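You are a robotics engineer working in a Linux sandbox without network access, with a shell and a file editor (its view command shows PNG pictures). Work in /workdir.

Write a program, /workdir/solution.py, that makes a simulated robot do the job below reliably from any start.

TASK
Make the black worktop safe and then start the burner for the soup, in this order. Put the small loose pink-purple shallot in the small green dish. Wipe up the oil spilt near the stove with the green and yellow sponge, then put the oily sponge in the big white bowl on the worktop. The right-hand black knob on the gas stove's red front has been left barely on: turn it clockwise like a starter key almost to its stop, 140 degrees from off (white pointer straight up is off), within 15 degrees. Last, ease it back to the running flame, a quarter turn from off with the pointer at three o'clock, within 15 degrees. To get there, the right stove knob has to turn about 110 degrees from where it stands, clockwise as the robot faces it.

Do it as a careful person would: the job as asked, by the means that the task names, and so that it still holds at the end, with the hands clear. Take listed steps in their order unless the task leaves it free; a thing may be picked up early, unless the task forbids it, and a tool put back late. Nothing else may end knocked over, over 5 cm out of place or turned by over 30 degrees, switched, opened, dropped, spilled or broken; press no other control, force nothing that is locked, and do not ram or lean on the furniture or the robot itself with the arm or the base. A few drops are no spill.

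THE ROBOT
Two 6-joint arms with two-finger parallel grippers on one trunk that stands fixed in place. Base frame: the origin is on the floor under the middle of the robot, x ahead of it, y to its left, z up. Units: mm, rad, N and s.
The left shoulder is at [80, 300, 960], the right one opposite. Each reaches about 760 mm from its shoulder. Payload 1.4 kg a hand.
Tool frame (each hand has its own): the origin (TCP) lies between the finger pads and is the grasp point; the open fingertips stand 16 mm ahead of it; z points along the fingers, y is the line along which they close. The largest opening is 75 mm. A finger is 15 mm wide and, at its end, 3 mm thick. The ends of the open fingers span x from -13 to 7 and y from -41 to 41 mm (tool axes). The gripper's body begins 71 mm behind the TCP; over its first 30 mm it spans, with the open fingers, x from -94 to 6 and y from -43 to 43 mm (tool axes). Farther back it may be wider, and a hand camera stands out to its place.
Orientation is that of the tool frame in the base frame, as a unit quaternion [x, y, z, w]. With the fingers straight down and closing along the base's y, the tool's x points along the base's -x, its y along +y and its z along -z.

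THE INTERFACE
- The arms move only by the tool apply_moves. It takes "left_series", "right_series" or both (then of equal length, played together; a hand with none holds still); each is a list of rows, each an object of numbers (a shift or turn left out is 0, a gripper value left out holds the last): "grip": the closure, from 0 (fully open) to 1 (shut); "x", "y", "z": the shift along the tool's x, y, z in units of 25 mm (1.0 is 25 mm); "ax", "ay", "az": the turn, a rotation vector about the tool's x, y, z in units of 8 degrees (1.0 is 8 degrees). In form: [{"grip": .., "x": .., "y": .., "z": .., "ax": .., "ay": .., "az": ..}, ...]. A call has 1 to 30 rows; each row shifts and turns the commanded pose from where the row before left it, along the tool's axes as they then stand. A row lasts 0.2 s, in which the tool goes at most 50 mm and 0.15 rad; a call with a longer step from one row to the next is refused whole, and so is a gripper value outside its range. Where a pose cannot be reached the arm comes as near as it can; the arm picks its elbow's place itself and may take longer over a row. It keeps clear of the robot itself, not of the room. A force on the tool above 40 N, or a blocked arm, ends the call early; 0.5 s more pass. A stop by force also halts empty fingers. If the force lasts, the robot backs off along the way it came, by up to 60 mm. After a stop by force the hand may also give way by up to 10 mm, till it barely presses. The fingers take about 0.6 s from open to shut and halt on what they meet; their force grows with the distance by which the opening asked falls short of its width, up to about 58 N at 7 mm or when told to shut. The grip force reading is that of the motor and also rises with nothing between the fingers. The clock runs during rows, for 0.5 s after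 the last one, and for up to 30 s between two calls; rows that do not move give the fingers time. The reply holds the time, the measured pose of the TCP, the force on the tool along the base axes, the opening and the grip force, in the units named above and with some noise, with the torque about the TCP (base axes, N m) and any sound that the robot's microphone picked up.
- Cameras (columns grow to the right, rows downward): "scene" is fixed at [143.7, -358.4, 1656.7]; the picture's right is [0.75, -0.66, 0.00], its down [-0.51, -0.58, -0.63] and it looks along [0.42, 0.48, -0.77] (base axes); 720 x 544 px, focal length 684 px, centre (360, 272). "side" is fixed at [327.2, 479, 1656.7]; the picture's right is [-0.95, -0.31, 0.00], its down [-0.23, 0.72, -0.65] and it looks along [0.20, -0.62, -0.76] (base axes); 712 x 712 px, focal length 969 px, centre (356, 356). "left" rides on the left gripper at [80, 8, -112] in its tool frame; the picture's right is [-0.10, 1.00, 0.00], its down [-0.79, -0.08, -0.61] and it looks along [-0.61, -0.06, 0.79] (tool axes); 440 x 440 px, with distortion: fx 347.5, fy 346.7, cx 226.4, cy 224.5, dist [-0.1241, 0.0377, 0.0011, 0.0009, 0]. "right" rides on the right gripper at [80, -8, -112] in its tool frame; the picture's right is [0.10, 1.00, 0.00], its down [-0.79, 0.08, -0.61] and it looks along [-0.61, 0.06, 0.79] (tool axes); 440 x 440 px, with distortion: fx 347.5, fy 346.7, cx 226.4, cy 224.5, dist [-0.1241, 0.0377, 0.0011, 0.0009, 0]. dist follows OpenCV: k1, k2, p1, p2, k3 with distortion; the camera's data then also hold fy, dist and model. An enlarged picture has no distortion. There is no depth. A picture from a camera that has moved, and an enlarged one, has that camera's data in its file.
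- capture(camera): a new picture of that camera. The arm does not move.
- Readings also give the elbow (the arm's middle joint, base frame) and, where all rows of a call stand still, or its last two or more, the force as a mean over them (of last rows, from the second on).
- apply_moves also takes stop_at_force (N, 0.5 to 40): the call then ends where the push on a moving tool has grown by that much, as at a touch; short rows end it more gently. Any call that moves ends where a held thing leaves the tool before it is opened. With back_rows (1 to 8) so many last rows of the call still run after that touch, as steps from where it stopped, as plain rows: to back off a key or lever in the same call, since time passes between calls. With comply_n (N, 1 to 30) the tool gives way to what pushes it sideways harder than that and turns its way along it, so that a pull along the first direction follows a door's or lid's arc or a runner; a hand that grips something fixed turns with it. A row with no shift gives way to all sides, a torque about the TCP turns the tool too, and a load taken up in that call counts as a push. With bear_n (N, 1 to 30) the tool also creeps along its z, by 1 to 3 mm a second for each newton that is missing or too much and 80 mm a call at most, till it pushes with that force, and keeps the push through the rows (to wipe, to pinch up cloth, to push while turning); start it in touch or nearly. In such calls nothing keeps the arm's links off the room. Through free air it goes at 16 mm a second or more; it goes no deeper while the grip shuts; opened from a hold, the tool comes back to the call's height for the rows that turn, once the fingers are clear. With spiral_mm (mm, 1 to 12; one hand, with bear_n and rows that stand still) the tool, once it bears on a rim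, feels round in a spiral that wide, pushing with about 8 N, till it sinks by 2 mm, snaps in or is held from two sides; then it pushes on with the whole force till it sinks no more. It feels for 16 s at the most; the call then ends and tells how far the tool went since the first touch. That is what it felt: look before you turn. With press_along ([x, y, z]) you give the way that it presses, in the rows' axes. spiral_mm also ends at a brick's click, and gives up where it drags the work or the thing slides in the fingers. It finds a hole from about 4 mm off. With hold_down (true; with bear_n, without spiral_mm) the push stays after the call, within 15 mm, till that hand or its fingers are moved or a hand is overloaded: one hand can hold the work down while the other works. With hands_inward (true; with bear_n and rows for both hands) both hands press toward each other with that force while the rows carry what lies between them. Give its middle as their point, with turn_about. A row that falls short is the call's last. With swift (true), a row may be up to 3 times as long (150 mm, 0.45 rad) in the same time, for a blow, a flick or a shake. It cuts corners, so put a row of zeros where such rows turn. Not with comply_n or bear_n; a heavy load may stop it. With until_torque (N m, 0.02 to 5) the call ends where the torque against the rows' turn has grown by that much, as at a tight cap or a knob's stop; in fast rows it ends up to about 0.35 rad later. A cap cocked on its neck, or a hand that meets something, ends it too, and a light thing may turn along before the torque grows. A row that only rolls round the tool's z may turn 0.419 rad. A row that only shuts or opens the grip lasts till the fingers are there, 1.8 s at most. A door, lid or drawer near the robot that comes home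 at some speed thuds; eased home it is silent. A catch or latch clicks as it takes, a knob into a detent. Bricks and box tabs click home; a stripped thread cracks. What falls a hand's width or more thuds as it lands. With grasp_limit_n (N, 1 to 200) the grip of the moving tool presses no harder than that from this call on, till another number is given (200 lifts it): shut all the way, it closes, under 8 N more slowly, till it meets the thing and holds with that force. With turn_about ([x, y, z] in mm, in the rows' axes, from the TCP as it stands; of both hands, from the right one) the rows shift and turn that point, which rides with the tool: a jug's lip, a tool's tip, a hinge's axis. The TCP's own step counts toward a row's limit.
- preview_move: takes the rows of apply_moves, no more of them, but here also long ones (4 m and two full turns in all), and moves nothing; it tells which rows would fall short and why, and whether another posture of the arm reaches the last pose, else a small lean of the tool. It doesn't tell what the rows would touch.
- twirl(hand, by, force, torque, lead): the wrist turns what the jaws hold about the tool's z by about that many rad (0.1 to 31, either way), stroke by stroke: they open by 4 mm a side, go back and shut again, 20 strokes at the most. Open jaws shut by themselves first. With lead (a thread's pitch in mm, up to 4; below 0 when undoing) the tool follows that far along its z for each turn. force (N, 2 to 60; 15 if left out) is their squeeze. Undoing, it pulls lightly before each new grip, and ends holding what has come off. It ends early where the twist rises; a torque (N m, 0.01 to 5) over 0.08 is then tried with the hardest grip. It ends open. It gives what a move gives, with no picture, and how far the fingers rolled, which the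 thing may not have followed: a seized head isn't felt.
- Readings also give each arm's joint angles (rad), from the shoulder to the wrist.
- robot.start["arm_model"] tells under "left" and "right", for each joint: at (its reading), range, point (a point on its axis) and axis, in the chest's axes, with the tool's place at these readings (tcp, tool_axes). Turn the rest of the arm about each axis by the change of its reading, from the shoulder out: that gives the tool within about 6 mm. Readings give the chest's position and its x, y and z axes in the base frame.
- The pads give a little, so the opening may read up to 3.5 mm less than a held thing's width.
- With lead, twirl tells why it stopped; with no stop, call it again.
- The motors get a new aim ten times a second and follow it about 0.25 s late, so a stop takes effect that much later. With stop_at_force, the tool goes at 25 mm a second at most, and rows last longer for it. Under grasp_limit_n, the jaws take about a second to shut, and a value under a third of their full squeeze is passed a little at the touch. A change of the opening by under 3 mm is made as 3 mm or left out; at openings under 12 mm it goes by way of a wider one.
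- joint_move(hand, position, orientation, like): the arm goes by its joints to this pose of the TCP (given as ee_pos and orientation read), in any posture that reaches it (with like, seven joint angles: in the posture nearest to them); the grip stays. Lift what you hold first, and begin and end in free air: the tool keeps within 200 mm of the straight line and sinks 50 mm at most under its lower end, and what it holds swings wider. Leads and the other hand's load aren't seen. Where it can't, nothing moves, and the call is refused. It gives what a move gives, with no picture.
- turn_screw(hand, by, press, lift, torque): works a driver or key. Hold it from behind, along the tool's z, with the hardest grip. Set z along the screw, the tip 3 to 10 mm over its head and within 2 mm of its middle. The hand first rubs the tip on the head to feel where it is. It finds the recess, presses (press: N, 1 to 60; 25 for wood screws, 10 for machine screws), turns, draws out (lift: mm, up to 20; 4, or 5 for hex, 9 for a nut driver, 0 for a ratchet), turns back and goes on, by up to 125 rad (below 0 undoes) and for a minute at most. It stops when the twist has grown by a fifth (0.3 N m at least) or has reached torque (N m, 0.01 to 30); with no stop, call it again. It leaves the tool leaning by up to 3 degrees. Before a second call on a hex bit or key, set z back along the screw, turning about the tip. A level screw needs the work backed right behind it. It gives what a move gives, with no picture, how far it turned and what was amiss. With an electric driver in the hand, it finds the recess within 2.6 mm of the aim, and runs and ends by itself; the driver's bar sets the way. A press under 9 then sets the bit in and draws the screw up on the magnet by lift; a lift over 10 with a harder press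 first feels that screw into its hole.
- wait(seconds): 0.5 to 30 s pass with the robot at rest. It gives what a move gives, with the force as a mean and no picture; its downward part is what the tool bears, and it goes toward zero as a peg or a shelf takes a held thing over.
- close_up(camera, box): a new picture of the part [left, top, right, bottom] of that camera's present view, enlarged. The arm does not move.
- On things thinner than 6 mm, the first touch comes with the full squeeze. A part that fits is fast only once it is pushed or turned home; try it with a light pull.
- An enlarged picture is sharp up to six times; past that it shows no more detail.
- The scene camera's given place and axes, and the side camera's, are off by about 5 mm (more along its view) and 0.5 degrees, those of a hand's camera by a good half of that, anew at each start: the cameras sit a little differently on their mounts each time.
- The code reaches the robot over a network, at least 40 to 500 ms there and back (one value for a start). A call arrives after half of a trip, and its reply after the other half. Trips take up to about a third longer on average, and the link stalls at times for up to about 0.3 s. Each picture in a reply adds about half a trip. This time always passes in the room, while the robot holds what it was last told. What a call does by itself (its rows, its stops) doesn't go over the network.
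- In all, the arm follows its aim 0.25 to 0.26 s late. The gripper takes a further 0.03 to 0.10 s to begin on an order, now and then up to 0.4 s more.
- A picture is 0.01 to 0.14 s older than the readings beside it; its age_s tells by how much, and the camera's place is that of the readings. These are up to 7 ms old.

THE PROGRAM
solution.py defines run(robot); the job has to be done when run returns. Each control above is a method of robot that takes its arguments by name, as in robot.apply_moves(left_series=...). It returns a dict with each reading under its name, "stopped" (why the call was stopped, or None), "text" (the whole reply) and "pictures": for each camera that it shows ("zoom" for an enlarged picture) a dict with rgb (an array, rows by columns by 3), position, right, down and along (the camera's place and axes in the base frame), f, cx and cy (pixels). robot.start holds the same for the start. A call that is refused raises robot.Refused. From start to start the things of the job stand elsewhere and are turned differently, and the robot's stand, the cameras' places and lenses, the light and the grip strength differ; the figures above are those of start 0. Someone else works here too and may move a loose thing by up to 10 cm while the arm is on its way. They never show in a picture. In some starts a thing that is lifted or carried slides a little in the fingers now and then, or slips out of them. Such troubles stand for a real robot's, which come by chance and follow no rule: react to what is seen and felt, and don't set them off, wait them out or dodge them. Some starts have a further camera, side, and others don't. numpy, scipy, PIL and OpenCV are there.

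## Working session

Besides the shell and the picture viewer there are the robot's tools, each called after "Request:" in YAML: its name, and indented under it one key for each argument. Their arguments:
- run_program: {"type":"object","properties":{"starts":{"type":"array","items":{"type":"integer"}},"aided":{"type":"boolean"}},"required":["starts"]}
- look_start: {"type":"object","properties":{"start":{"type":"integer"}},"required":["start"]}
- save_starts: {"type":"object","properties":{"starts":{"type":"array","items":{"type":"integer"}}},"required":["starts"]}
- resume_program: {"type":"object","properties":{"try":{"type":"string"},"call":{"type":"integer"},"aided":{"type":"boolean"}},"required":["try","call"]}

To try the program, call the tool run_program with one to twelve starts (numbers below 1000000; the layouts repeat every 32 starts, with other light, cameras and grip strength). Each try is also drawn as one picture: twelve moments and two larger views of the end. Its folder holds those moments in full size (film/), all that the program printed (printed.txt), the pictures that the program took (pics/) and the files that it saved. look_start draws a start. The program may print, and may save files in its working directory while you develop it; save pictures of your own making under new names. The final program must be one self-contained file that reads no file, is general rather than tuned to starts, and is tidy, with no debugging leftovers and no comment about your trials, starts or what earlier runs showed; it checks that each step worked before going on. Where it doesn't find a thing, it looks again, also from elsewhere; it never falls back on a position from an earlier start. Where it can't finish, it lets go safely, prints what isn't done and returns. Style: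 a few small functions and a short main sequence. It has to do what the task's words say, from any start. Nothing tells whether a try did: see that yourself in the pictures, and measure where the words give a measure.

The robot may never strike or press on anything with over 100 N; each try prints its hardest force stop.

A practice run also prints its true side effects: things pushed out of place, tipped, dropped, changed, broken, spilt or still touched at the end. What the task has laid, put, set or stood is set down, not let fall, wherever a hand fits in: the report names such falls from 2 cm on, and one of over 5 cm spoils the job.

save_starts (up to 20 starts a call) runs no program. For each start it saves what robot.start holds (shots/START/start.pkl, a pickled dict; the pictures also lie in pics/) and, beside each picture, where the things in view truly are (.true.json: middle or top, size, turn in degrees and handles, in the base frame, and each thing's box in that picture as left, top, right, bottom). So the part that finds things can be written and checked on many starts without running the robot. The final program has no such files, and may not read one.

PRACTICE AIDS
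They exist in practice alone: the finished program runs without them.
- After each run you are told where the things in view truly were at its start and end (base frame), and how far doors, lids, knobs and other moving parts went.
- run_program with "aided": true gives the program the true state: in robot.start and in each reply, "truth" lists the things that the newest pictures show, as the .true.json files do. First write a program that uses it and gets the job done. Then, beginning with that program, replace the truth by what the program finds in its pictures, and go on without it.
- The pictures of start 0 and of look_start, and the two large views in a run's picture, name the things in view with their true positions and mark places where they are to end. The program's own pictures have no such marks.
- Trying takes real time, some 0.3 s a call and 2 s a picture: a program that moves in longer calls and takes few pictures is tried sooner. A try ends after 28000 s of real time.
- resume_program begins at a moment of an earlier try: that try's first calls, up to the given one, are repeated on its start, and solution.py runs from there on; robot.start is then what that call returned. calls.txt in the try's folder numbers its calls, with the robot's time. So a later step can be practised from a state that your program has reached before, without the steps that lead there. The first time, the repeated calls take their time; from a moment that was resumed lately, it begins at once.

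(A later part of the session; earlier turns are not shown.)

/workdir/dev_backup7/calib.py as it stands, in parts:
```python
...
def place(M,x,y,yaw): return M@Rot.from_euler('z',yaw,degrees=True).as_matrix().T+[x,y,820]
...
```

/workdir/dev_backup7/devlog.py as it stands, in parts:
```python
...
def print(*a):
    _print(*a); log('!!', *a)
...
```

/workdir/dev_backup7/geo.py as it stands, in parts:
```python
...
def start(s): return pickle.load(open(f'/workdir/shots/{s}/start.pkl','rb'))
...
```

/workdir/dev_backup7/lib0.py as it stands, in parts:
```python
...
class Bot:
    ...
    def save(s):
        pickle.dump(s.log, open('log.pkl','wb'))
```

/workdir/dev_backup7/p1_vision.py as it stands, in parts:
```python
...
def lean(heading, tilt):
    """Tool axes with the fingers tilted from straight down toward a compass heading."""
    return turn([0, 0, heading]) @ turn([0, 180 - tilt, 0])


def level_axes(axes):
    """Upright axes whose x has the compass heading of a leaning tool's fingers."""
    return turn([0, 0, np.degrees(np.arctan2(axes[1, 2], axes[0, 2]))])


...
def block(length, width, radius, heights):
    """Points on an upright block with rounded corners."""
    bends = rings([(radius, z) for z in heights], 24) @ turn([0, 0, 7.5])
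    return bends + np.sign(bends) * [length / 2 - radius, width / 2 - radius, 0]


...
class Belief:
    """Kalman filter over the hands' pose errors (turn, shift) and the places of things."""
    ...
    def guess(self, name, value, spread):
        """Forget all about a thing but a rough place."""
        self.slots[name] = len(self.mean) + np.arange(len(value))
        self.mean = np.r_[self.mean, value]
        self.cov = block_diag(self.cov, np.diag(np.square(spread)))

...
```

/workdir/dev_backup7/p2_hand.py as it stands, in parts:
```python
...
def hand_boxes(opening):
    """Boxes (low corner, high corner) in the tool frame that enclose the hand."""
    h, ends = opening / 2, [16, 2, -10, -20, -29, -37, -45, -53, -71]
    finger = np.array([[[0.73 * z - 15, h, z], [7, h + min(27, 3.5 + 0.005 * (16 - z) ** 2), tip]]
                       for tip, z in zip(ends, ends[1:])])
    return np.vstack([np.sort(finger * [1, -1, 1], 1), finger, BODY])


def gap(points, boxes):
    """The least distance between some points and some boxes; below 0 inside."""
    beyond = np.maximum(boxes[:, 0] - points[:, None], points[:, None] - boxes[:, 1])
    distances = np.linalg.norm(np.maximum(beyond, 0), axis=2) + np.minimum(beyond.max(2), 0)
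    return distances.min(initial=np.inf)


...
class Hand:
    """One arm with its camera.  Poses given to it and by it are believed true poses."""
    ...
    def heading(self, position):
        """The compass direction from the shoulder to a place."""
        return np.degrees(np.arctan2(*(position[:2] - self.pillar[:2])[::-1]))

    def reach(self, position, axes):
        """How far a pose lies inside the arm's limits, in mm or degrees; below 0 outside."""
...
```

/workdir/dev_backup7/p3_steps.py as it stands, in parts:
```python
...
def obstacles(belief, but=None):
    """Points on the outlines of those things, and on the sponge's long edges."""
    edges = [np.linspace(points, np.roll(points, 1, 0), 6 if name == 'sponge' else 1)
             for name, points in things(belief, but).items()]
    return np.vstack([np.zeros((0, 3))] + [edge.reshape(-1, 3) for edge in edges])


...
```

```bash
cd /workdir; cat dev/p3_steps.py
```

```text
# ---------------------------------------------------------------- looking and reaching

SPOTS = [np.array([x, y, WORKTOP]) for x, y in
         ((600, -240), (690, -70), (570, -100), (570, -330), (740, -200), (600, 40))]


def things(belief, but=None):
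    """The outline points of the things known to stand on the worktop."""
    return {name: posed(name, belief[name]) for name in SHAPES if name in belief and name != but}


def obstacles(belief, but=None):
    """Points on the outlines of those things, and on the sponge's long edges."""
    edges = [np.linspace(points, np.roll(points, 1, 0), 6 if name == 'sponge' else 1)
             for name, points in things(belief, but).items()]
    return np.vstack([np.zeros((0, 3))] + [edge.reshape(-1, 3) for edge in edges])


def best_pose(hand, options, opening, but=None, enough=14, run_up=0):
    """Of options (position, axes, cost), the best, and if it is both in reach and clear."""
    points, boxes, rated = obstacles(hand.belief, but), hand_boxes(opening), []
    for position, axes, cost in options:
        behind = position - run_up * level_axes(axes)[:, 0]
        reach = min(hand.reach(place, axes) for place in (position, behind + 30 * UP))
        room = position[2] + (BODY * axes[2]).min(1).sum(1).min() - WORKTOP + 6
        if reach > -15:
            way = np.linspace(position, behind, 3 if run_up else 1)
            room = min(room, *(gap((points - place) @ axes, boxes) for place in way))
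        merit = 3 * min(reach, 8) + 0.7 * min(reach, 25) - 1000 * (reach <= -15)
        merit += 3 * min(room, enough) - cost if room > 0 else position[2] - WORKTOP - 400
        rated.append((merit, position, axes, reach > 2 and room > 5))
    return max(rated, key=lambda option: option[0])[1:]


def travel(hand, position, axes, within=10.0):
    """Go to a pose by the lowest way on which hand and load clear the things on the worktop."""
    def room(position, axes):
        local = (points - position) @ axes
        least = gap(local, hand_boxes(hand.opening))
        if hand.load:
            outline = SHAPES[hand.load.name].points
            box = np.array([[outline.min(0), outline.max(0)]])
            least = min(least, gap((local - hand.load.origin) @ hand.load.axes, box))
        return least
    points, start = obstacles(hand.belief), hand.pose()
    if np.linalg.norm(position[:2] - start[0][:2]) < 56:
        return hand.move(position, axes, within, pace=8)
    line = [between(start, (position, axes), share) for share in np.linspace(0, 1, 9)]
    for height in range(875, 965, 10):
        way = [(np.r_[place[:2], max(place[2], height)], turned) for place, turned in line]
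        if min(room(*pose) for pose in way[1:-1]) > 15:
            break
    hand.rise(height - 6)
    if min(start[0][2], position[2]) < height:
        hand.follow(way[2::2], 25)
    return hand.move(position, axes, within, pace=20)


def park(hand):
    travel(hand, np.array([400, 250 if hand.side == 'left' else -250, 980.0]), lean(0, 15), 30)


def look_at(hand, point, distance, swing=0):
    """Take in a view with a point in the part that the fingers leave free, and what it shows."""
    options = []
    for tilt in range(15, 61, 5):
        axes = lean(hand.heading(point) + swing, tilt)
        eye = point - distance * axes @ [-0.33, 0, 0.94]
        options.append((eye - axes @ [80, 0, -112], axes, abs(tilt - 22) / 2))
    travel(hand, *best_pose(hand, options, hand.opening)[:2], within=15)
    view = hand.look()
    return view, sight_all(hand.belief, view)


def find(hand, name, near=None):
    """See a thing where it last was, or else look for it all round.  Returns the view."""
    if near is None:
        near = hand.belief[name][:3] if name in hand.belief else SPOTS[name == 'bowl']
    height = SHAPES[name].points[:, 2].mean()
    spots = [near] + sorted(SPOTS, key=lambda spot: np.linalg.norm(spot - near))
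    for distance, swing in ((250, 0), (190, 20)):
        for spot in spots:
            view, seen = look_at(hand, spot + height * UP, distance + 4.5 * height, swing)
            if name in seen:
                return view
    raise Trouble(f'the {name} is nowhere to be seen')


def close_in(hand, name, plan, stages, watcher=None):
    """Come to a planned pose at a thing in stages, each with a look; start over if it moved.

    A stage is how far back from that pose and how far above it to stop, and how exactly.
    """
    def staged(place, back, up):
        spin = turn([0, 0, place[3] - first[3]])
        offset = level_axes(axes) @ [-back, 0, up]
        return place[:3] + spin @ (position + offset - first[:3]), spin @ axes

    def reached(back, up, within):
        for _ in range(2):
            aimed = belief[name]
            travel(hand, *staged(aimed, back, up), within)
            if name not in sight_all(belief, watcher.look()) and up == stages[0][1]:
                belief.forget(name)
            if name not in belief:
                return False
            shift = np.linalg.norm((belief[name] - aimed) * [1, 1, 1, 0.7])
            if not within < shift < 15:
                break
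        return shift < 15
    belief, watcher, near = hand.belief, watcher or hand, None
    for _ in range(5):
        if name not in belief:
            find(watcher, name, near)
        first, (position, axes) = belief[name], plan(hand)
        if all(reached(*stage) for stage in stages):
            return
        near = first[:3]
        hand.rise(position[2] + stages[0][1])
        travel(hand, *staged(first, *stages[0][:2]))
    raise Trouble(f'the {name} does not stay in its place')


def take(hand, name, force, widths):
    """Shut the fingers on a thing and lift it off the worktop."""
    (position, axes), place = hand.pose(), hand.belief[name]
    if not widths[0] < hand.grip(0, force) < widths[1]:
        raise Trouble(f'the fingers have missed the {name}')
    origin = (place[:3] - position) @ axes * [1, 0, 1]
    hand.load = Load(name, origin, axes.T @ level_axes(axes), (position, axes))
    hand.belief.forget(name)
    hand.belief.taken.add(name)
    hand.rise(position[2] + 35)


def let_go(hand, opening, height):
    """Open the fingers and draw them out, up to a height; set down anew what clings to them."""
    hand.load, (position, axes) = None, hand.pose()
    for _ in range(4):
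        hand.grip(opening)
        hand.move(position + 25 * UP - 15 * axes[:, 2], axes, pace=8)
        hand.rise(position[2] + 47)
        if hand.grip(0, 10) < 8:
            break
        hand.move(position + 15 * UP, axes, pace=8)
    hand.grip(OPEN)
    hand.rise(height)


def lies_in(hand, name, vessel):
    """Whether a thing's colours show inside a vessel's rim."""
    hand.belief.taken.add(name)
    view = find(hand, vessel)
    place, (radius, _, height) = hand.belief[vessel], SHAPES[vessel].points.max(0)
    mouth = rings([(0.8 * radius, 0.8 * height)]) + place[:3]
    inside = view.fill(view.project(mouth, hand.error), 0)
    whole = view.fill(view.project(posed(name, place), hand.error), 0)
    if (coloured(view, name) & inside & ~view.blind).sum() < 0.12 * whole.sum():
        hand.belief.taken.remove(name)
    return name in hand.belief.taken


# ---------------------------------------------------------------- the shallot

def plan_shallot_grasp(hand):
    place, options = hand.belief['shallot'][:3], []
    for swing, tilt in product(range(-40, 41, 10), range(20, 51, 5)):
        axes = lean(hand.heading(place) + swing, tilt)
        tip = -(axes @ [7, 0, 16])[2] + 3
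        position = place + 13 * UP + axes[:, 2] * (tip - 13) / axes[2, 2]
        options.append((position, axes, 0.2 * abs(swing) + 0.3 * abs(tilt - 30)))
    return best_pose(hand, options, 56, but='shallot')[:2]


def plan_shallot_release(hand):
    place, options = hand.belief['dish'][:3], []
    middle = hand.load.origin + hand.load.axes @ (13 * UP)
    for swing, tilt, height, ahead in product(range(-40, 31, 10), range(30, 66, 5),
                                              (30, 35), (0, -5)):
        axes = lean(hand.heading(place) + swing, tilt)
        options.append((place + level_axes(axes) @ [ahead, 0, height] - axes @ middle, axes,
                        0.15 * abs(swing) + 0.2 * tilt + height - 0.4 * ahead))
    return best_pose(hand, options, 40, but='dish')[:2]


def put_shallot_in_dish(job):
    hand = job.right
    if not hand.load:
        for spot in SPOTS[:2]:
            look_at(hand, spot, 400)
        if 'shallot' not in hand.belief or job.shallot_moved:
            if lies_in(hand, 'shallot', 'dish'):
                return
        if 'dish' not in hand.belief:
            find(hand, 'dish')
        hand.grip(56)
        close_in(hand, 'shallot', plan_shallot_grasp, [(0, 70, 6), (0, 30, 3), (0, 0, 2.5)])
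        job.shallot_moved = True
        take(hand, 'shallot', 15, (18, 38))
    close_in(hand, 'dish', plan_shallot_release, [(0, 40, 4), (0, 15, 3), (0, 0, 2.5)])
    let_go(hand, 40, 900)
    if not lies_in(hand, 'shallot', 'dish'):
        raise Trouble('the shallot is not in the dish')


# ---------------------------------------------------------------- the sponge

def sponge_grasp(hand):
    """The best pose for taking the sponge by its long sides, and whether it is a safe one."""
    place, options = hand.belief['sponge'], []
    for flip, tilt in product((0, 180), (45, 50)):
        heading = (place[3] + flip + 180) % 360 - 180
        options.append((place[:3] + turn([0, 0, heading]) @ [-20, 0, 23], lean(heading, tilt),
                        50 - tilt + 0.05 * abs(heading)))
    return best_pose(hand, options, OPEN, but='sponge', run_up=46)


def straighten_sponge(hand):
    """Press the fingertips on the sponge and twist it to point away from the shoulder."""
    def twist():
        place = hand.belief['sponge']
        return np.clip((hand.heading(place) - place[3] + 90) % 180 - 90, -70, 70)

    def pressing(swing):
        place = hand.belief['sponge'][:3]
        axes = lean(hand.heading(place) + swing, 35)
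        return place + 23 * UP - axes @ [3, 0, 16], axes
    hand.grip(48)
    close_in(hand, 'sponge', lambda _: pressing(-twist() / 2), [(30, 70, 6), (0, 35, 4)])
    angle, place = twist(), hand.belief['sponge']
    hand.follow([pressing(-angle / 2)], 6)
    hand.follow([pressing(swing) for swing in np.linspace(-angle / 2, angle / 2, 8)[1:]], 16)
    hand.belief.guess('sponge', place + [0, 0, 0, angle], (15, 15, 0.3, 20))
    hand.rise(900)


def take_sponge(hand):
    """Slide the fingers on from the sponge's end, since a finger on its edge would tip it."""
    for _ in range(2):
        find(hand, 'sponge')
        if sponge_grasp(hand)[2]:
            break
        straighten_sponge(hand)
    hand.grip(OPEN)
    close_in(hand, 'sponge', lambda _: sponge_grasp(hand)[:2],
             [(50, 75, 6), (46, 43, 3), (46, 11, 2), (0, 0, 3)])
    take(hand, 'sponge', 18, (12, 64))


def see_oil(hand, point, swings):
    """Both kinds of oil map for each of some views of a point, masked where a cell is unseen."""
    maps = []
    for swing in swings:
        view, _ = look_at(hand, point, 300, swing)
        maps.append(oil_map(view, things(hand.belief), hand.error))
    return np.ma.masked_invalid(maps).swapaxes(0, 1)


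def find_oil(hand):
    """The cells that the puddle covers: first roughly, then from two sides."""
    for y in (0, -110, 90, -200):
        point = np.array([585, y, WORKTOP])
        for swings in ((0,), (-5, 25)):
            puddle = puddle_in(see_oil(hand, point, swings)[0].mean(0).filled(0))
            if puddle is None:
                break
            point = CELLS[puddle].mean(0)
        else:
            return puddle
    raise Trouble('the oil is nowhere to be seen')


def oil_left(hand, puddle):
    """The cells at a wiped puddle that show oil in two views, or all if it is not seen clean."""
    wide, close = see_oil(hand, CELLS[puddle].mean(0), (0, 20))
    if (wide.mean(0).filled(np.inf)[puddle] > 2.3).mean() > 0.55:
        return puddle
    one, two = close.filled(0) > 3
    return without_specks((one & widen(two, 9) | two & widen(one, 9)) & widen(puddle, 17), 5)


def rub(hand, aim):
    """Slide the pressed hand to above a point, making up for how far the soft arm lags."""
    for _ in range(3):
        position, axes = hand.pose()
        if np.linalg.norm(aim[:2] - position[:2]) < 8:
            break
        hand.follow([(np.r_[aim[:2], position[2]], axes)], 13, rest=0)


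def wipe(hand, oil):
    """Rub the held sponge to and fro over some cells, its far end dipped since the wrist gives."""
    load, middle, options = hand.load, CELLS[oil].mean(0), []
    for heading in range(20, 41, 5):
        level = turn([0, 0, heading])
        axes = level @ turn([0, 6, 0]) @ load.axes.T
        options.append((middle + level @ [20, 50, 0] - axes @ load.origin, axes, heading))
    axes = best_pose(hand, options, hand.opening)[1]
    level = level_axes(axes)
    low, high = np.percentile((CELLS[oil] - middle) @ level[:, :2], (0.5, 99.5), 0)
    near, right = np.minimum(low + [18, 0], (-18, -30))
    far, left = np.maximum(high + [-24, 5], (-5, 30))

    def over(ahead, across, height=0):
        return middle + level @ [ahead, across, height] - axes @ load.origin
    travel(hand, over(near, right, 40), axes)
    hand.move(over(near, right, 13), axes, within=5, pace=8)
    hand.play([STILL] * 11, bear_n=6, press_along=(-UP @ hand.read_pose()[1]).tolist())
    for ahead, across in product((near, (near + far) / 2, far), (left, right)):
        rub(hand, over(ahead, across))
    position, axes = hand.pose()
    hand.follow([(position + level @ [0, 20, 45], axes)], 10)
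    hand.rise(880)


def wipe_up_oil(job):
    park(job.left)
    if job.oil is None:
        job.oil = job.to_wipe = find_oil(job.right)
    if not job.right.load:
        take_sponge(job.right)
    wipe(job.right, job.to_wipe)
    job.wipes += 1
    travel(job.right, CELLS[job.oil].mean(0) + [-40, -220, 80], job.right.pose()[1], 20)
    rest = oil_left(job.left, job.oil)
    if rest.sum() > 0.01 * (job.wipes - 1) * job.oil.sum():
        job.to_wipe = rest
        raise Trouble('some oil is left')


def plan_sponge_release(hand):
    place, options = hand.belief['bowl'][:3], []
    for swing, tilt, height, ahead in product((0, -12, 12), range(50, 71, 3), range(35, 66, 3),
                                              range(-21, 15, 7)):
        axes = lean(hand.heading(place) + swing, tilt)
        position = place + level_axes(axes) @ [ahead, 0, height] - axes @ hand.load.origin
        options.append((position, axes, 2 * height + 0.3 * (tilt + abs(ahead)) + 0.2 * abs(swing)))
    return best_pose(hand, options, 70, enough=4)[:2]


def put_sponge_in_bowl(job):
    hand = job.right
    if not hand.load:
        park(job.left)
        if lies_in(hand, 'sponge', 'bowl'):
            return
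        take_sponge(hand)
    find(job.left, 'bowl')
    close_in(hand, 'bowl', plan_sponge_release, [(150, 60, 8), (0, 62, 5), (0, 0, 3)], job.left)
    let_go(hand, OPEN, 950)
    park(job.left)
    if not lies_in(hand, 'sponge', 'bowl'):
        raise Trouble('the sponge is not in the bowl')


# ---------------------------------------------------------------- the burner

def find_knob(hand):
    for x, y, heading in ((470, 200, -5), (440, 130, -10), (440, 270, 0), (400, 200, -5)):
        hand.move(np.array([x, y, 960.0]), lean(heading, 50), within=12)
        if sight_knob(hand.belief, hand.look()):
            return
    raise Trouble('the knob is nowhere to be seen')


def take_knob(hand):
    """Take the knob's bar by its ends, with the camera under the hand."""
    hand.grip(62)
    for back, up, within in ((110, 20, 6), (50, 0, 3), (15, 0, 2), (0, 0, 2)):
        place = hand.belief['knob']
        hand.move(place[:3] + [-12 - back, 0, up], turn([place[3] - 92, 0, 0]) @ lean(0, 68),
                  within, pace=25 if back > 40 else 6)
        if back:
            sight_knob(hand.belief, hand.look())
    if not 36 < hand.grip(0, 40) < 48:
        raise Trouble('the fingers have missed the knob')


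def read_pointer(hand):
    """The angle of the knob between the fingers."""
    view = hand.look()
    bar = view.fill(view.pixels(corners([[-10, -24, -4], [8, 24, -4]])), 0)
    stripe = stripe_in(view, bar & ~view.blind)
    if stripe is None:
        raise Trouble("the knob's pointer is not to be seen")
    return (pointer_angle(view, stripe, hand.error) + 15) % 180 - 15


def turn_knob(hand, aim, pace):
    for _ in range(4):
        missing = aim - read_pointer(hand)
        if abs(missing) < 5:
            return
        position, axes = hand.pose()
        hand.follow([(position, turn([missing, 0, 0]) @ axes)], pace)
    raise Trouble(f'the knob does not turn to {aim} degrees')


def leave_knob(hand):
    position, axes = hand.pose()
    if 'knob' in hand.belief and np.linalg.norm(position - hand.belief['knob'][:3]) < 60:
        hand.grip(62)
        hand.move(position - [60, 0, 0], axes, pace=12)


def start_burner(job):
    hand = job.left
    park(job.right)
    find_knob(hand)
    take_knob(hand)
    if not job.lit:
        turn_knob(hand, 139, 20)
        job.lit = True
    turn_knob(hand, 91, 12)
    leave_knob(hand)
    if not sight_knob(hand.belief, hand.look()):
        find_knob(hand)
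    if abs(hand.belief['knob'][3] - 91) > 10:
        raise Trouble('the knob is not at the running flame')


# ---------------------------------------------------------------- the job

def recover(job):
    """Get the hands up and clear of the things, and open if they are empty."""
    leave_knob(job.left)
    if not job.right.load and job.right.opening < 50:
        job.right.grip(56)
    job.right.rise(880 if job.right.load else 920)


def persist(step, job):
    for tries_left in range(5, -1, -1):
        try:
            return step(job)
        except Trouble as trouble:
            if not tries_left:
                raise
            print(f'Trying again, as {trouble}.')
            recover(job)


def stand_down(job):
    """Put back what is still held, and take the hands away from the worktop."""
    recover(job)
    park(job.left)
    if job.right.load:
        position, axes = job.right.load.home
        travel(job.right, position + 35 * UP, axes)
        job.right.move(position + 3 * UP, axes, within=3, pace=6)
        let_go(job.right, OPEN, 920)
    park(job.right)


def run(robot):
    belief = Belief()
    left, right = Hand(robot, 'left', belief), Hand(robot, 'right', belief)
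    left.other, right.other = right, left
    job = SimpleNamespace(left=left, right=right, shallot_moved=False, oil=None, wipes=0, lit=False)
    steps = [put_shallot_in_dish, wipe_up_oil, put_sponge_in_bowl, start_burner]
    try:
        while steps:
            persist(steps[0], job)
            steps.pop(0)
    except (Trouble, robot.Refused) as trouble:
        undone = ', '.join(step.__name__.replace('_', ' ') for step in steps)
        print(f'Stopped, as {trouble}.  Not done: {undone}.')
    try:
        persist(stand_down, job)
    except (Trouble, robot.Refused) as trouble:
        print(f'The hands are not clear, as {trouble}.')
```

View /workdir/dev/m1.png

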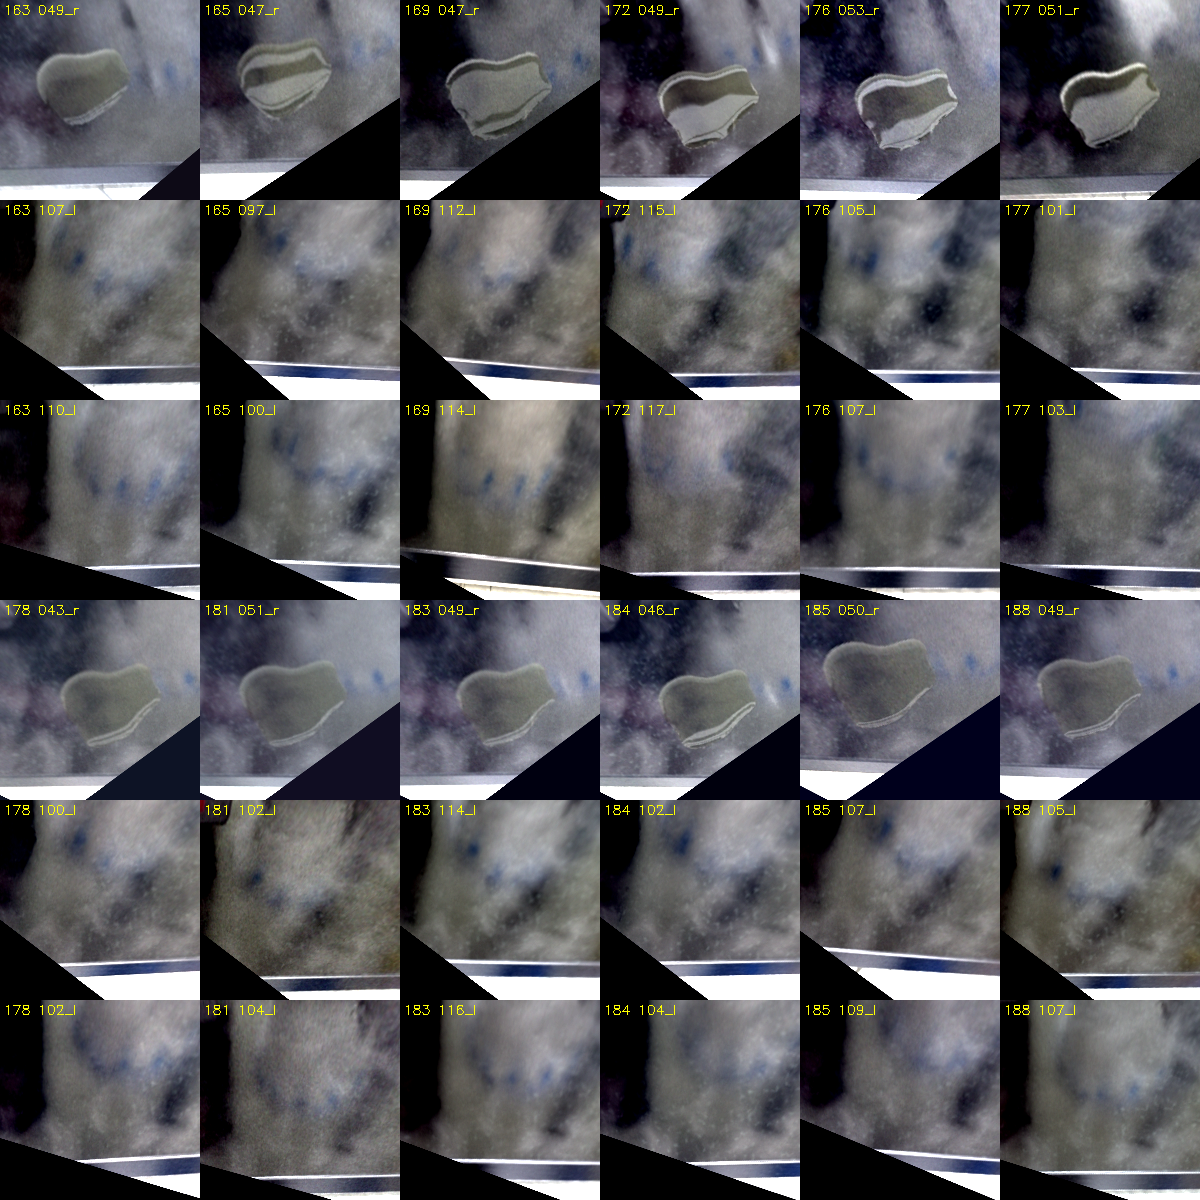

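View /workdir/runs/019_start177/film.png

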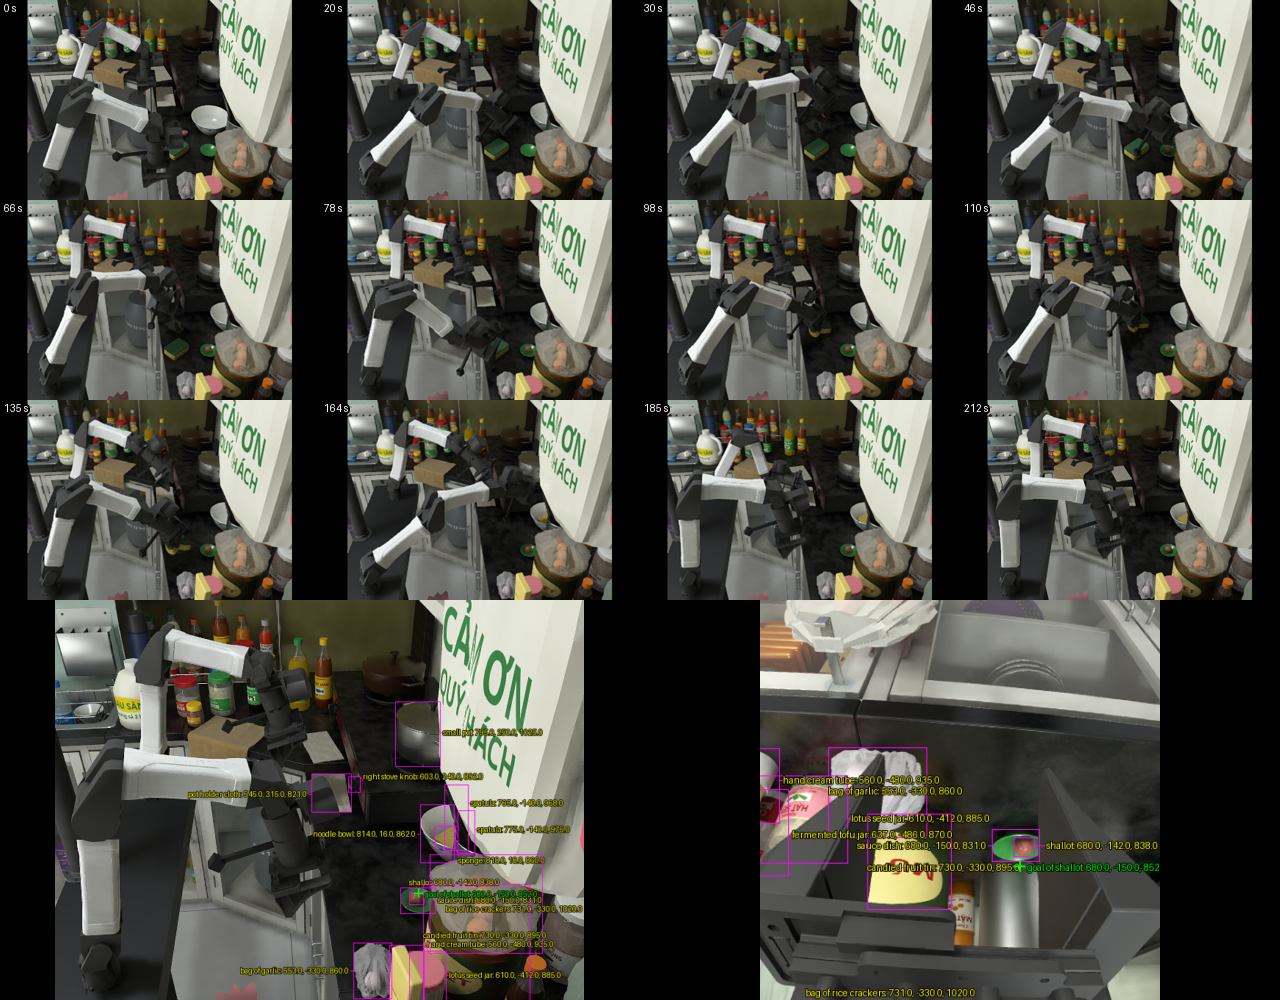

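```bash
cd /workdir; cat dev/p2_hand.py; grep -n "SHAPES = " -A22 dev/p1_vision.py dev/p1b_more.py | head -60; cat dev/t37.py; cat dev/mont.py | head -30
```

```text
# ---------------------------------------------------------------- the hands

# A held thing: its name, its place and axes in the tool frame, and the pose it was taken in.
Load = namedtuple('Load', 'name origin axes home')
BODY = np.array([[[-94, -48, -101], [8, 48, -71]], [[-115, -38, -200], [0, 38, -101]],
                 [[0, -22, -128], [97, 22, -96]]])
STILL = {'x': 0.0}


def hand_boxes(opening):
    """Boxes (low corner, high corner) in the tool frame that enclose the hand."""
    h, ends = opening / 2, [16, 2, -10, -20, -29, -37, -45, -53, -71]
    finger = np.array([[[0.73 * z - 15, h, z], [7, h + min(27, 3.5 + 0.005 * (16 - z) ** 2), tip]]
                       for tip, z in zip(ends, ends[1:])])
    return np.vstack([np.sort(finger * [1, -1, 1], 1), finger, BODY])


def gap(points, boxes):
    """The least distance between some points and some boxes; below 0 inside."""
    beyond = np.maximum(boxes[:, 0] - points[:, None], points[:, None] - boxes[:, 1])
    distances = np.linalg.norm(np.maximum(beyond, 0), axis=2) + np.minimum(beyond.max(2), 0)
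    return distances.min(initial=np.inf)


def between(start, end, share):
    """The pose part of the way from one pose to another."""
    spin = turn_between(start[1], end[1])
    return start[0] + share * (end[0] - start[0]), start[1] @ turn(share * spin)


class Hand:
    """One arm with its camera.  Poses given to it and by it are believed true poses."""

    def __init__(self, robot, side, belief):
        self.robot, self.side, self.belief, self.reply = robot, side, belief, robot.start
        self.load, self.other, self.mount = None, None, np.zeros(3)
        self.mount = find_mount(self.view_in(robot.start))
        self.pillar = np.array(robot.start['arm_model'][side]['point'][1]) - [20, 0, 0]
        self.pillar += robot.start['chest position']

    def reading(self, name):
        return np.array(self.reply[f'{self.side}_{name}'], float)

    @property
    def opening(self):
        return float(self.reading('grip_width'))

    @property
    def error(self):
        return self.belief[self.side]

    def read_pose(self):
        return self.reading('ee_pos'), Rotation.from_quat(self.reading('orientation')).as_matrix()

    def pose(self):
        position, axes = self.read_pose()
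        return position + self.error[3:], turn(self.error[:3]) @ axes

    def as_read(self, position, axes):
        return position - self.error[3:], turn(-self.error[:3]) @ axes

    def heading(self, position):
        """The compass direction from the shoulder to a place."""
        return np.degrees(np.arctan2(*(position[:2] - self.pillar[:2])[::-1]))

    def reach(self, position, axes):
        """How far a pose lies inside the arm's limits, in mm or degrees; below 0 outside."""
        position, axes = self.as_read(position, axes)
        wrist = position + axes @ [-44, 0, -166.3]
        plane = turn([0, 0, self.heading(wrist)])
        (out, _, up), (x, y, z) = (wrist - self.pillar) @ plane, axes.T @ plane
        pitch = np.arctan2(z[0], z[2]) % (2 * np.pi)
        hinge = np.array([np.cos(pitch), 0, -np.sin(pitch)])
        out, up = out - 20 - 74 * np.sin(pitch), up - 74 * np.cos(pitch)
        span = np.hypot(out, up)
        bend = np.arccos(min(1, (span ** 2 + 252.3 ** 2 - 264 ** 2) / (2 * span * 252.3)))
        joints = (pitch - np.arctan2(out, up) - bend - 0.2403, np.arcsin(z[1]),
                  np.arctan2(hinge @ y, hinge @ x))
        return min(512 - span, *(np.array([88, 88, 118]) - abs(np.degrees(joints))))

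    def view_in(self, reply):
        picture = reply['pictures'][self.side]
        return View(self.side, picture, *self.read_pose(), self.opening, self.mount)

    def look(self):
        """A new picture, blind where the other hand is."""
        view = self.view_in(self.robot.capture(camera=self.side))
        self.belief.drift(view)
        position, axes = self.other.pose()
        for part in fingers(self.other.opening) + [corners(box) for box in BODY]:
            view.blind |= view.fill(view.project(part @ axes.T + position, self.error), 8)
        return view

    def play(self, rows, **options):
        """Run rows, and make sure that they ran to their end and the load is still there."""
        for first in range(0, len(rows), 30):
            series = {f'{self.side}_series': rows[first:first + 30]}
            self.reply = self.robot.apply_moves(**series, **options)
            if self.load and (self.opening < 8 or 'left the' in (self.reply['stopped'] or '')):
                name, self.load = self.load.name, None
                self.belief.taken.discard(name)
                raise Trouble(f'the {name} has slipped out of the fingers')
            if self.reply['stopped']:
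                raise Trouble(f"the {self.side} arm was stopped: {self.reply['stopped']}")

    def follow(self, poses, pace, rest=2):
        """Go through poses in straight lines, at this many mm a row, and rest for some rows."""
        rows, (position, axes) = [], self.read_pose()
        for pose in poses:
            aim, aim_axes = self.as_read(*pose)
            way, spin = aim - position, turn_between(axes, aim_axes)
            count = 1 + int(max(np.linalg.norm(way), 4 * np.linalg.norm(spin)) / pace)
            for _ in range(count):
                step = np.r_[way @ axes / 25, spin / 8] / count
                rows.append(dict(zip(('x', 'y', 'z', 'ax', 'ay', 'az'), step.tolist())))
                axes = axes @ turn(spin / count)
            position = aim
        self.play(rows + [STILL] * rest)

    def move(self, position, axes, within=6.0, pace=25.0):
        """Go to a pose and make up for the joints' give, but yield to what is in the way."""
        owed = np.zeros(3)
        for done in range(5):
            now, now_axes = self.pose()
            off = np.linalg.norm(turn_between(now_axes, axes))
            if np.linalg.norm(position - now) < within and off < 0.5 + within / 2:
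                return
            if done:
                owed += position - now
                if np.linalg.norm(self.reading('ft_force')) > 24:
                    self.follow([(now - owed, axes)], 12)
                    raise Trouble(f'the {self.side} hand has met something')
            if done < 4:
                self.follow([(position, axes)], pace)

    def rise(self, height):
        position, axes = self.pose()
        if position[2] < height:
            self.move(np.r_[position[:2], height], axes, pace=12)

    def grip(self, opening, force=200):
        """Set the opening, or shut on a thing with this force.  Returns the opening."""
        self.play([{'grip': max(0.0, 1 - opening / OPEN)}] + [STILL] * 3, grasp_limit_n=force)
        return self.opening
dev/p1_vision.py:237:SHAPES = {
dev/p1_vision.py-238-    'shallot': Shape(rings([(15 * np.cos(a), 13 + 13 * np.sin(a))
dev/p1_vision.py-239-                            for a in np.linspace(-1.4, 1.4, 11)], 20), [pink], [0], 1.5),
dev/p1_vision.py-240-    'sponge': Shape(np.vstack([block(96, 66, 8, (1, 30)), block(93, 63, 7, (32,))]),
dev/p1_vision.py-241-                    [green, yellow], range(0, 180, 30), 0.6),
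dev/p1_vision.py-242-    'dish': Shape(rings([(37.4, 22), (37, 20)]), [bright_green], [0], 0.8),
dev/p1_vision.py-243-    'bowl': Shape(rings([(90.5, 86.5), (79.5, 62.5), (68.5, 40), (34.5, 0.5)], 48),
dev/p1_vision.py-244-                  [white], [0], 2.0),
dev/p1_vision.py-245-    'garlic': Shape(rings([(30, 2), (44, 20), (44, 42), (28, 66), (14, 80)]), [white], [0], 8.0),
dev/p1_vision.py-246-}
dev/p1_vision.py-247-
dev/p1_vision.py-248-
dev/p1_vision.py-249-def posed(name, place):
dev/p1_vision.py-250-    """A thing's outline points at a place (x, y, z, turn)."""
dev/p1_vision.py-251-    shape = SHAPES[name]
dev/p1_vision.py-252-    return shape.points @ turn([0, 0, place[3] if len(shape.turns) > 1 else 0]).T + place[:3]
dev/p1_vision.py-253-
dev/p1_vision.py-254-
dev/p1_vision.py-255-def coloured(view, name):
dev/p1_vision.py-256-    """The pixels that have one of a thing's colours."""
dev/p1_vision.py-257-    return np.any([colour(view.rgb) for colour in SHAPES[name].colours], 0)
dev/p1_vision.py-258-
dev/p1_vision.py-259-
import sys; sys.path.insert(0,'/workdir/dev'); import geo
exec(''.join(open(f'/workdir/dev/{p}.py').read() for p in ('p1_vision','p1b_more','p2_hand','p3_steps')))
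st=geo.start(0); B=Belief(); h=Hand(SimpleNamespace(start=st),'right',B); print(h.pillar)
for bowl in ((720,-50),(752,-25),(770,-50),(770,-100)):
    B.guess('bowl',np.r_[bowl,820,0.],(1,1,1,1)); pts=obstacles(B); place=B['bowl'][:3]
    for back in (20,30):
        g=lean(0,50); origin=np.array([back,0,-23.])@g; out=[]
        for tilt in range(47,72,3):
            best=None
            for ahead in range(-28,15,4):
                for height in range(20,70,2):
                    ax=lean(h.heading(place),tilt); p=place+level_axes(ax)@[ahead,0,height]-ax@origin
                    if gap((pts-p)@ax,hand_boxes(70))>2:
                        r=h.reach(p,ax)
                        if r>4 and (best is None or height<best[0]): best=(height,ahead,int(r))
                        break
            out.append(f'{tilt}:{best}' if best else '')
        print(bowl,back,' '.join(out).replace(', ',','))
import sys, cv2, numpy as np
def mont(files, out, cols=2, w=None, labels=None):
    ims=[cv2.imread(f) if isinstance(f,str) else f for f in files]
    if w: ims=[cv2.resize(i,(w,int(i.shape[0]*w/i.shape[1])),interpolation=cv2.INTER_AREA if w<i.shape[1] else cv2.INTER_CUBIC) for i in ims]
    H=max(i.shape[0] for i in ims); W=max(i.shape[1] for i in ims)
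    rows=(len(ims)+cols-1)//cols
    o=np.zeros((rows*H,cols*W,3),np.uint8)
    for k,i in enumerate(ims):
        i=i.copy()
        lab=labels[k] if labels else (files[k][-30:] if isinstance(files[k],str) else str(k))
        cv2.putText(i,str(lab),(3,14),0,0.45,(0,255,255),1)
        o[k//cols*H:k//cols*H+i.shape[0],k%cols*W:k%cols*W+i.shape[1]]=i
    cv2.imwrite(out,o)
if __name__=='__main__':
    mont(sys.argv[4:],sys.argv[1],int(sys.argv[2]),int(sys.argv[3]) or None)
```

```bash
cd /workdir; python3 - <<'E'
from PIL import Image, ImageDraw
names=['000_right','002_right','005_right','008_right','103_left','106_left','108_left','118_left','123_left','135_right','139_left','142_left']
W=330
im=Image.new('RGB',(W*4,W*3))
for i,n in enumerate(names):
    a=Image.open(f'runs/019_start177/pics/{n}.png').convert('RGB').resize((W,W))
    ImageDraw.Draw(a).text((4,4),n,fill=(255,255,0))
    im.paste(a,(i%4*W,i//4*W))
im.save('dev/m2.png')
E
```

```text
(no output)
```

View /workdir/dev/m2.png

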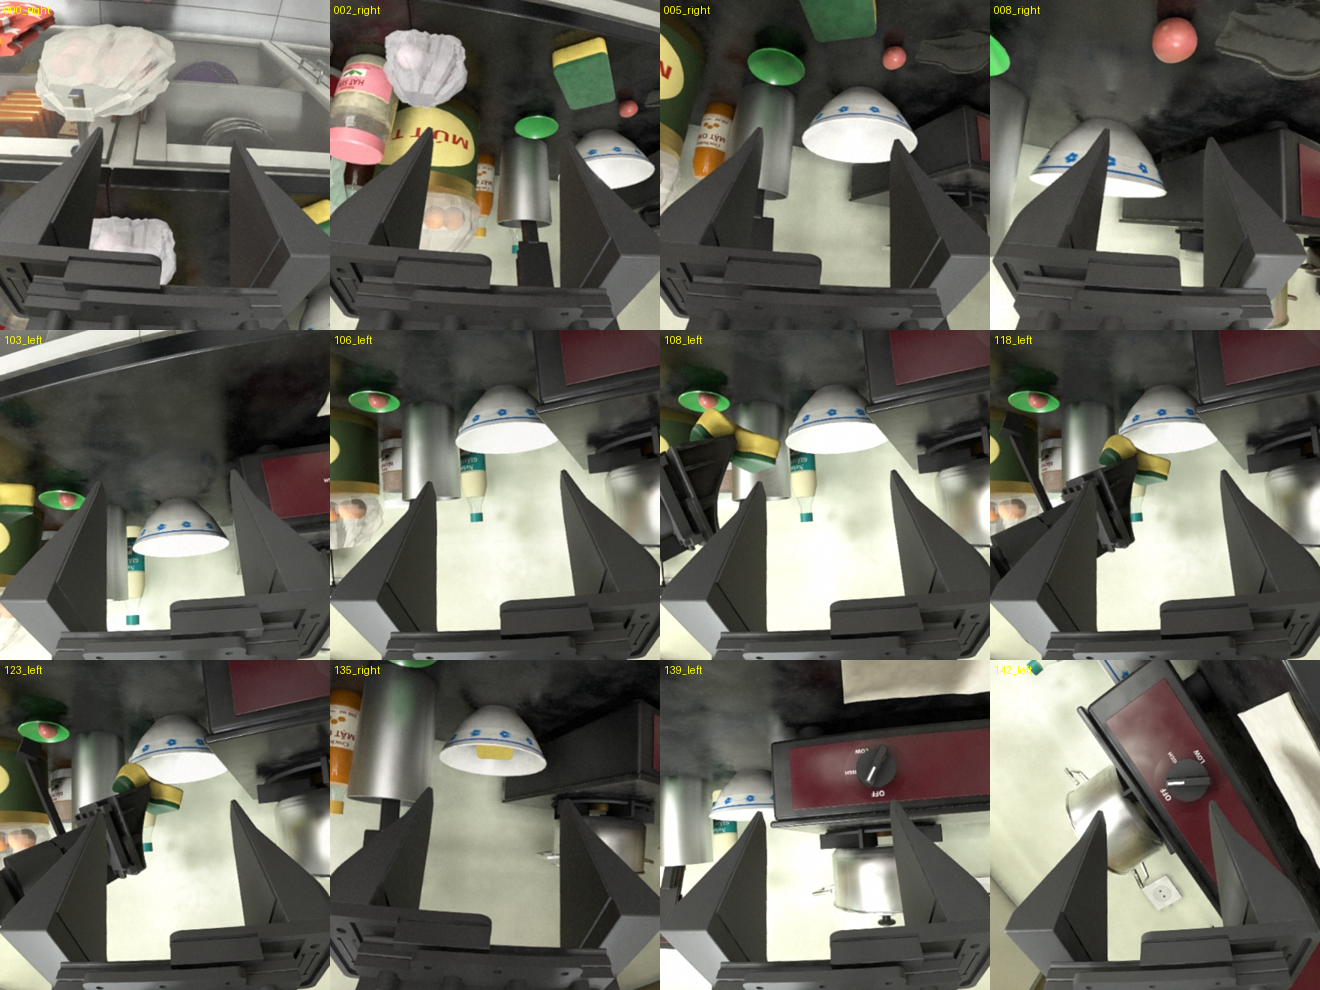

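```bash
cd /workdir; cat > dev/t43.py <<'E'
import sys; sys.path.insert(0,'/workdir/dev'); import geo
exec(''.join(open(f'/workdir/dev/{p}.py').read() for p in ('p1_vision','p1b_more','p2_hand','p3_steps')))
st=geo.start(0); B=Belief(); h=Hand(SimpleNamespace(start=st),'right',B); print(h.pillar)
wall=lambda z: np.interp(z,[0.5,40,62.5,86.5],[34.5,68.5,79.5,90.5])-3
for bowl in ((720,-50),(752,-25),(770,-50),(774,16),(795,0),(814,16),(835,0),(850,0)):
    B.guess('bowl',np.r_[bowl,820,0.],(1,1,1,1)); pts=obstacles(B); place=B['bowl'][:3]
    for back,gt in ((20,50),(32,50)):
        g=lean(0,gt); origin=np.array([back,0,-23.])@g; la=g.T; res=[]
        for tilt in range(47,90,3):
            best=None
            for ahead in range(-60,15,4):
                for height in range(20,110,2):
                    ax=lean(h.heading(place),tilt); p=place+level_axes(ax)@[ahead,0,height]-ax@origin
                    if gap((pts-p)@ax,hand_boxes(70))>2:
                        sp=(block(96,56,8,(0,))@la.T+origin)@ax.T+p-place
                        pen=(np.hypot(sp[:,0],sp[:,1])-wall(sp[:,2]))[sp[:,2]<87].max(initial=-99)
                        if pen>0: continue
                        r=h.reach(p,ax)
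                        if r>0 and (best is None or height<best[0]): best=(height,tilt,ahead,int(r))
                        break
            if best: res.append(best)
        print(bowl,int(np.linalg.norm(place[:2]-h.pillar[:2])),back,sorted(res)[:4])
E
python3 dev/t43.py; python3 - <<'E'
import json
for n in ('108_left','118_left','123_left'):
    print(n, json.load(open(f'/workdir/runs/019_start177/pics/{n}.json')))
E
sed -n 50,100p runs/019_start177/calls.txt | head -5; head -5 runs/019_start177/calls.txt
```

```text
[  60.  -300.2  960.1]
(720, -50) 705 20 [(40, 56, 12, 2), (44, 50, -12, 0), (44, 53, 0, 1), (46, 59, 12, 13)]
(720, -50) 705 32 [(44, 50, 0, 0), (44, 53, 12, 1), (50, 47, -20, 5), (50, 56, 8, 16)]
(752, -25) 744 20 [(58, 59, -16, 0), (58, 62, -8, 3), (60, 65, -4, 9), (60, 68, 12, 3)]
(752, -25) 744 32 [(60, 56, -16, 0), (60, 59, -4, 0), (62, 62, 0, 6), (62, 65, 12, 5)]
(770, -50) 752 20 [(60, 65, -4, 1), (62, 62, -16, 2), (64, 68, -4, 10), (64, 71, 12, 3)]
(770, -50) 752 32 [(64, 62, -4, 2), (64, 65, 4, 5), (66, 59, -16, 2), (66, 68, 12, 6)]
(774, 16) 780 20 [(70, 68, -24, 1), (72, 71, -20, 6), (74, 74, -12, 6), (76, 77, -8, 9)]
(774, 16) 780 32 [(74, 65, -24, 3), (74, 68, -12, 1), (76, 71, -8, 5), (78, 74, 0, 5)]
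(795, 0) 793 20 [(76, 74, -24, 5), (76, 77, -12, 0), (80, 71, -28, 0), (80, 80, -16, 10)]
(795, 0) 793 32 [(78, 71, -16, 0), (80, 68, -28, 3), (80, 74, -12, 4), (82, 77, -4, 3)]
(814, 16) 817 20 [(86, 83, -32, 8), (88, 80, -32, 2), (88, 86, -32, 12), (90, 89, -32, 15)]
(814, 16) 817 32 [(88, 77, -32, 7), (90, 80, -32, 13), (92, 83, -24, 10), (94, 86, -12, 2)]
(835, 0) 831 20 [(90, 89, -32, 2), (94, 86, -36, 2), (104, 83, -40, 1)]
(835, 0) 831 32 [(94, 83, -32, 4), (96, 80, -36, 3), (96, 86, -36, 12), (98, 89, -36, 15)]
(850, 0) 845 20 []
(850, 0) 845 32 [(98, 89, -36, 1), (102, 86, -40, 2)]
108_left {'position': [417.1, 172.3, 1031.7], 'right': [0.4281, 0.9013, 0.0657], 'down': [0.0408, -0.0919, 0.9949], 'along': [0.9028, -0.4233, -0.0761], 'f': 347.5, 'cx': 226.4, 'cy': 224.5, 'fy': 346.7, 'dist': [-0.1241, 0.0377, 0.0011, 0.0009, 0], 'model': 'radial', 'age_s': 0.016}
118_left {'position': [417.0, 172.5, 1031.7], 'right': [0.4279, 0.9014, 0.0658], 'down': [0.0406, -0.0919, 0.9949], 'along': [0.9029, -0.4231, -0.076], 'f': 347.5, 'cx': 226.4, 'cy': 224.5, 'fy': 346.7, 'dist': [-0.1241, 0.0377, 0.0011, 0.0009, 0], 'model': 'radial', 'age_s': 0.044}
123_left {'position': [417.0, 172.6, 1031.8], 'right': [0.4278, 0.9014, 0.0658], 'down': [0.0405, -0.0919, 0.9949], 'along': [0.903, -0.423, -0.0759], 'f': 347.5, 'cx': 226.4, 'cy': 224.5, 'fy': 346.7, 'dist': [-0.1241, 0.0377, 0.0011, 0.0009, 0], 'model': 'radial', 'age_s': 0.044}
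50 74.8 s capture
51 76.9 s apply_moves
52 78.0 s apply_moves
53 78.0 s capture
54 80.3 s apply_moves
1 4.9 s apply_moves
2 5.0 s capture
3 7.9 s apply_moves
4 7.9 s capture
5 9.8 s apply_moves
```

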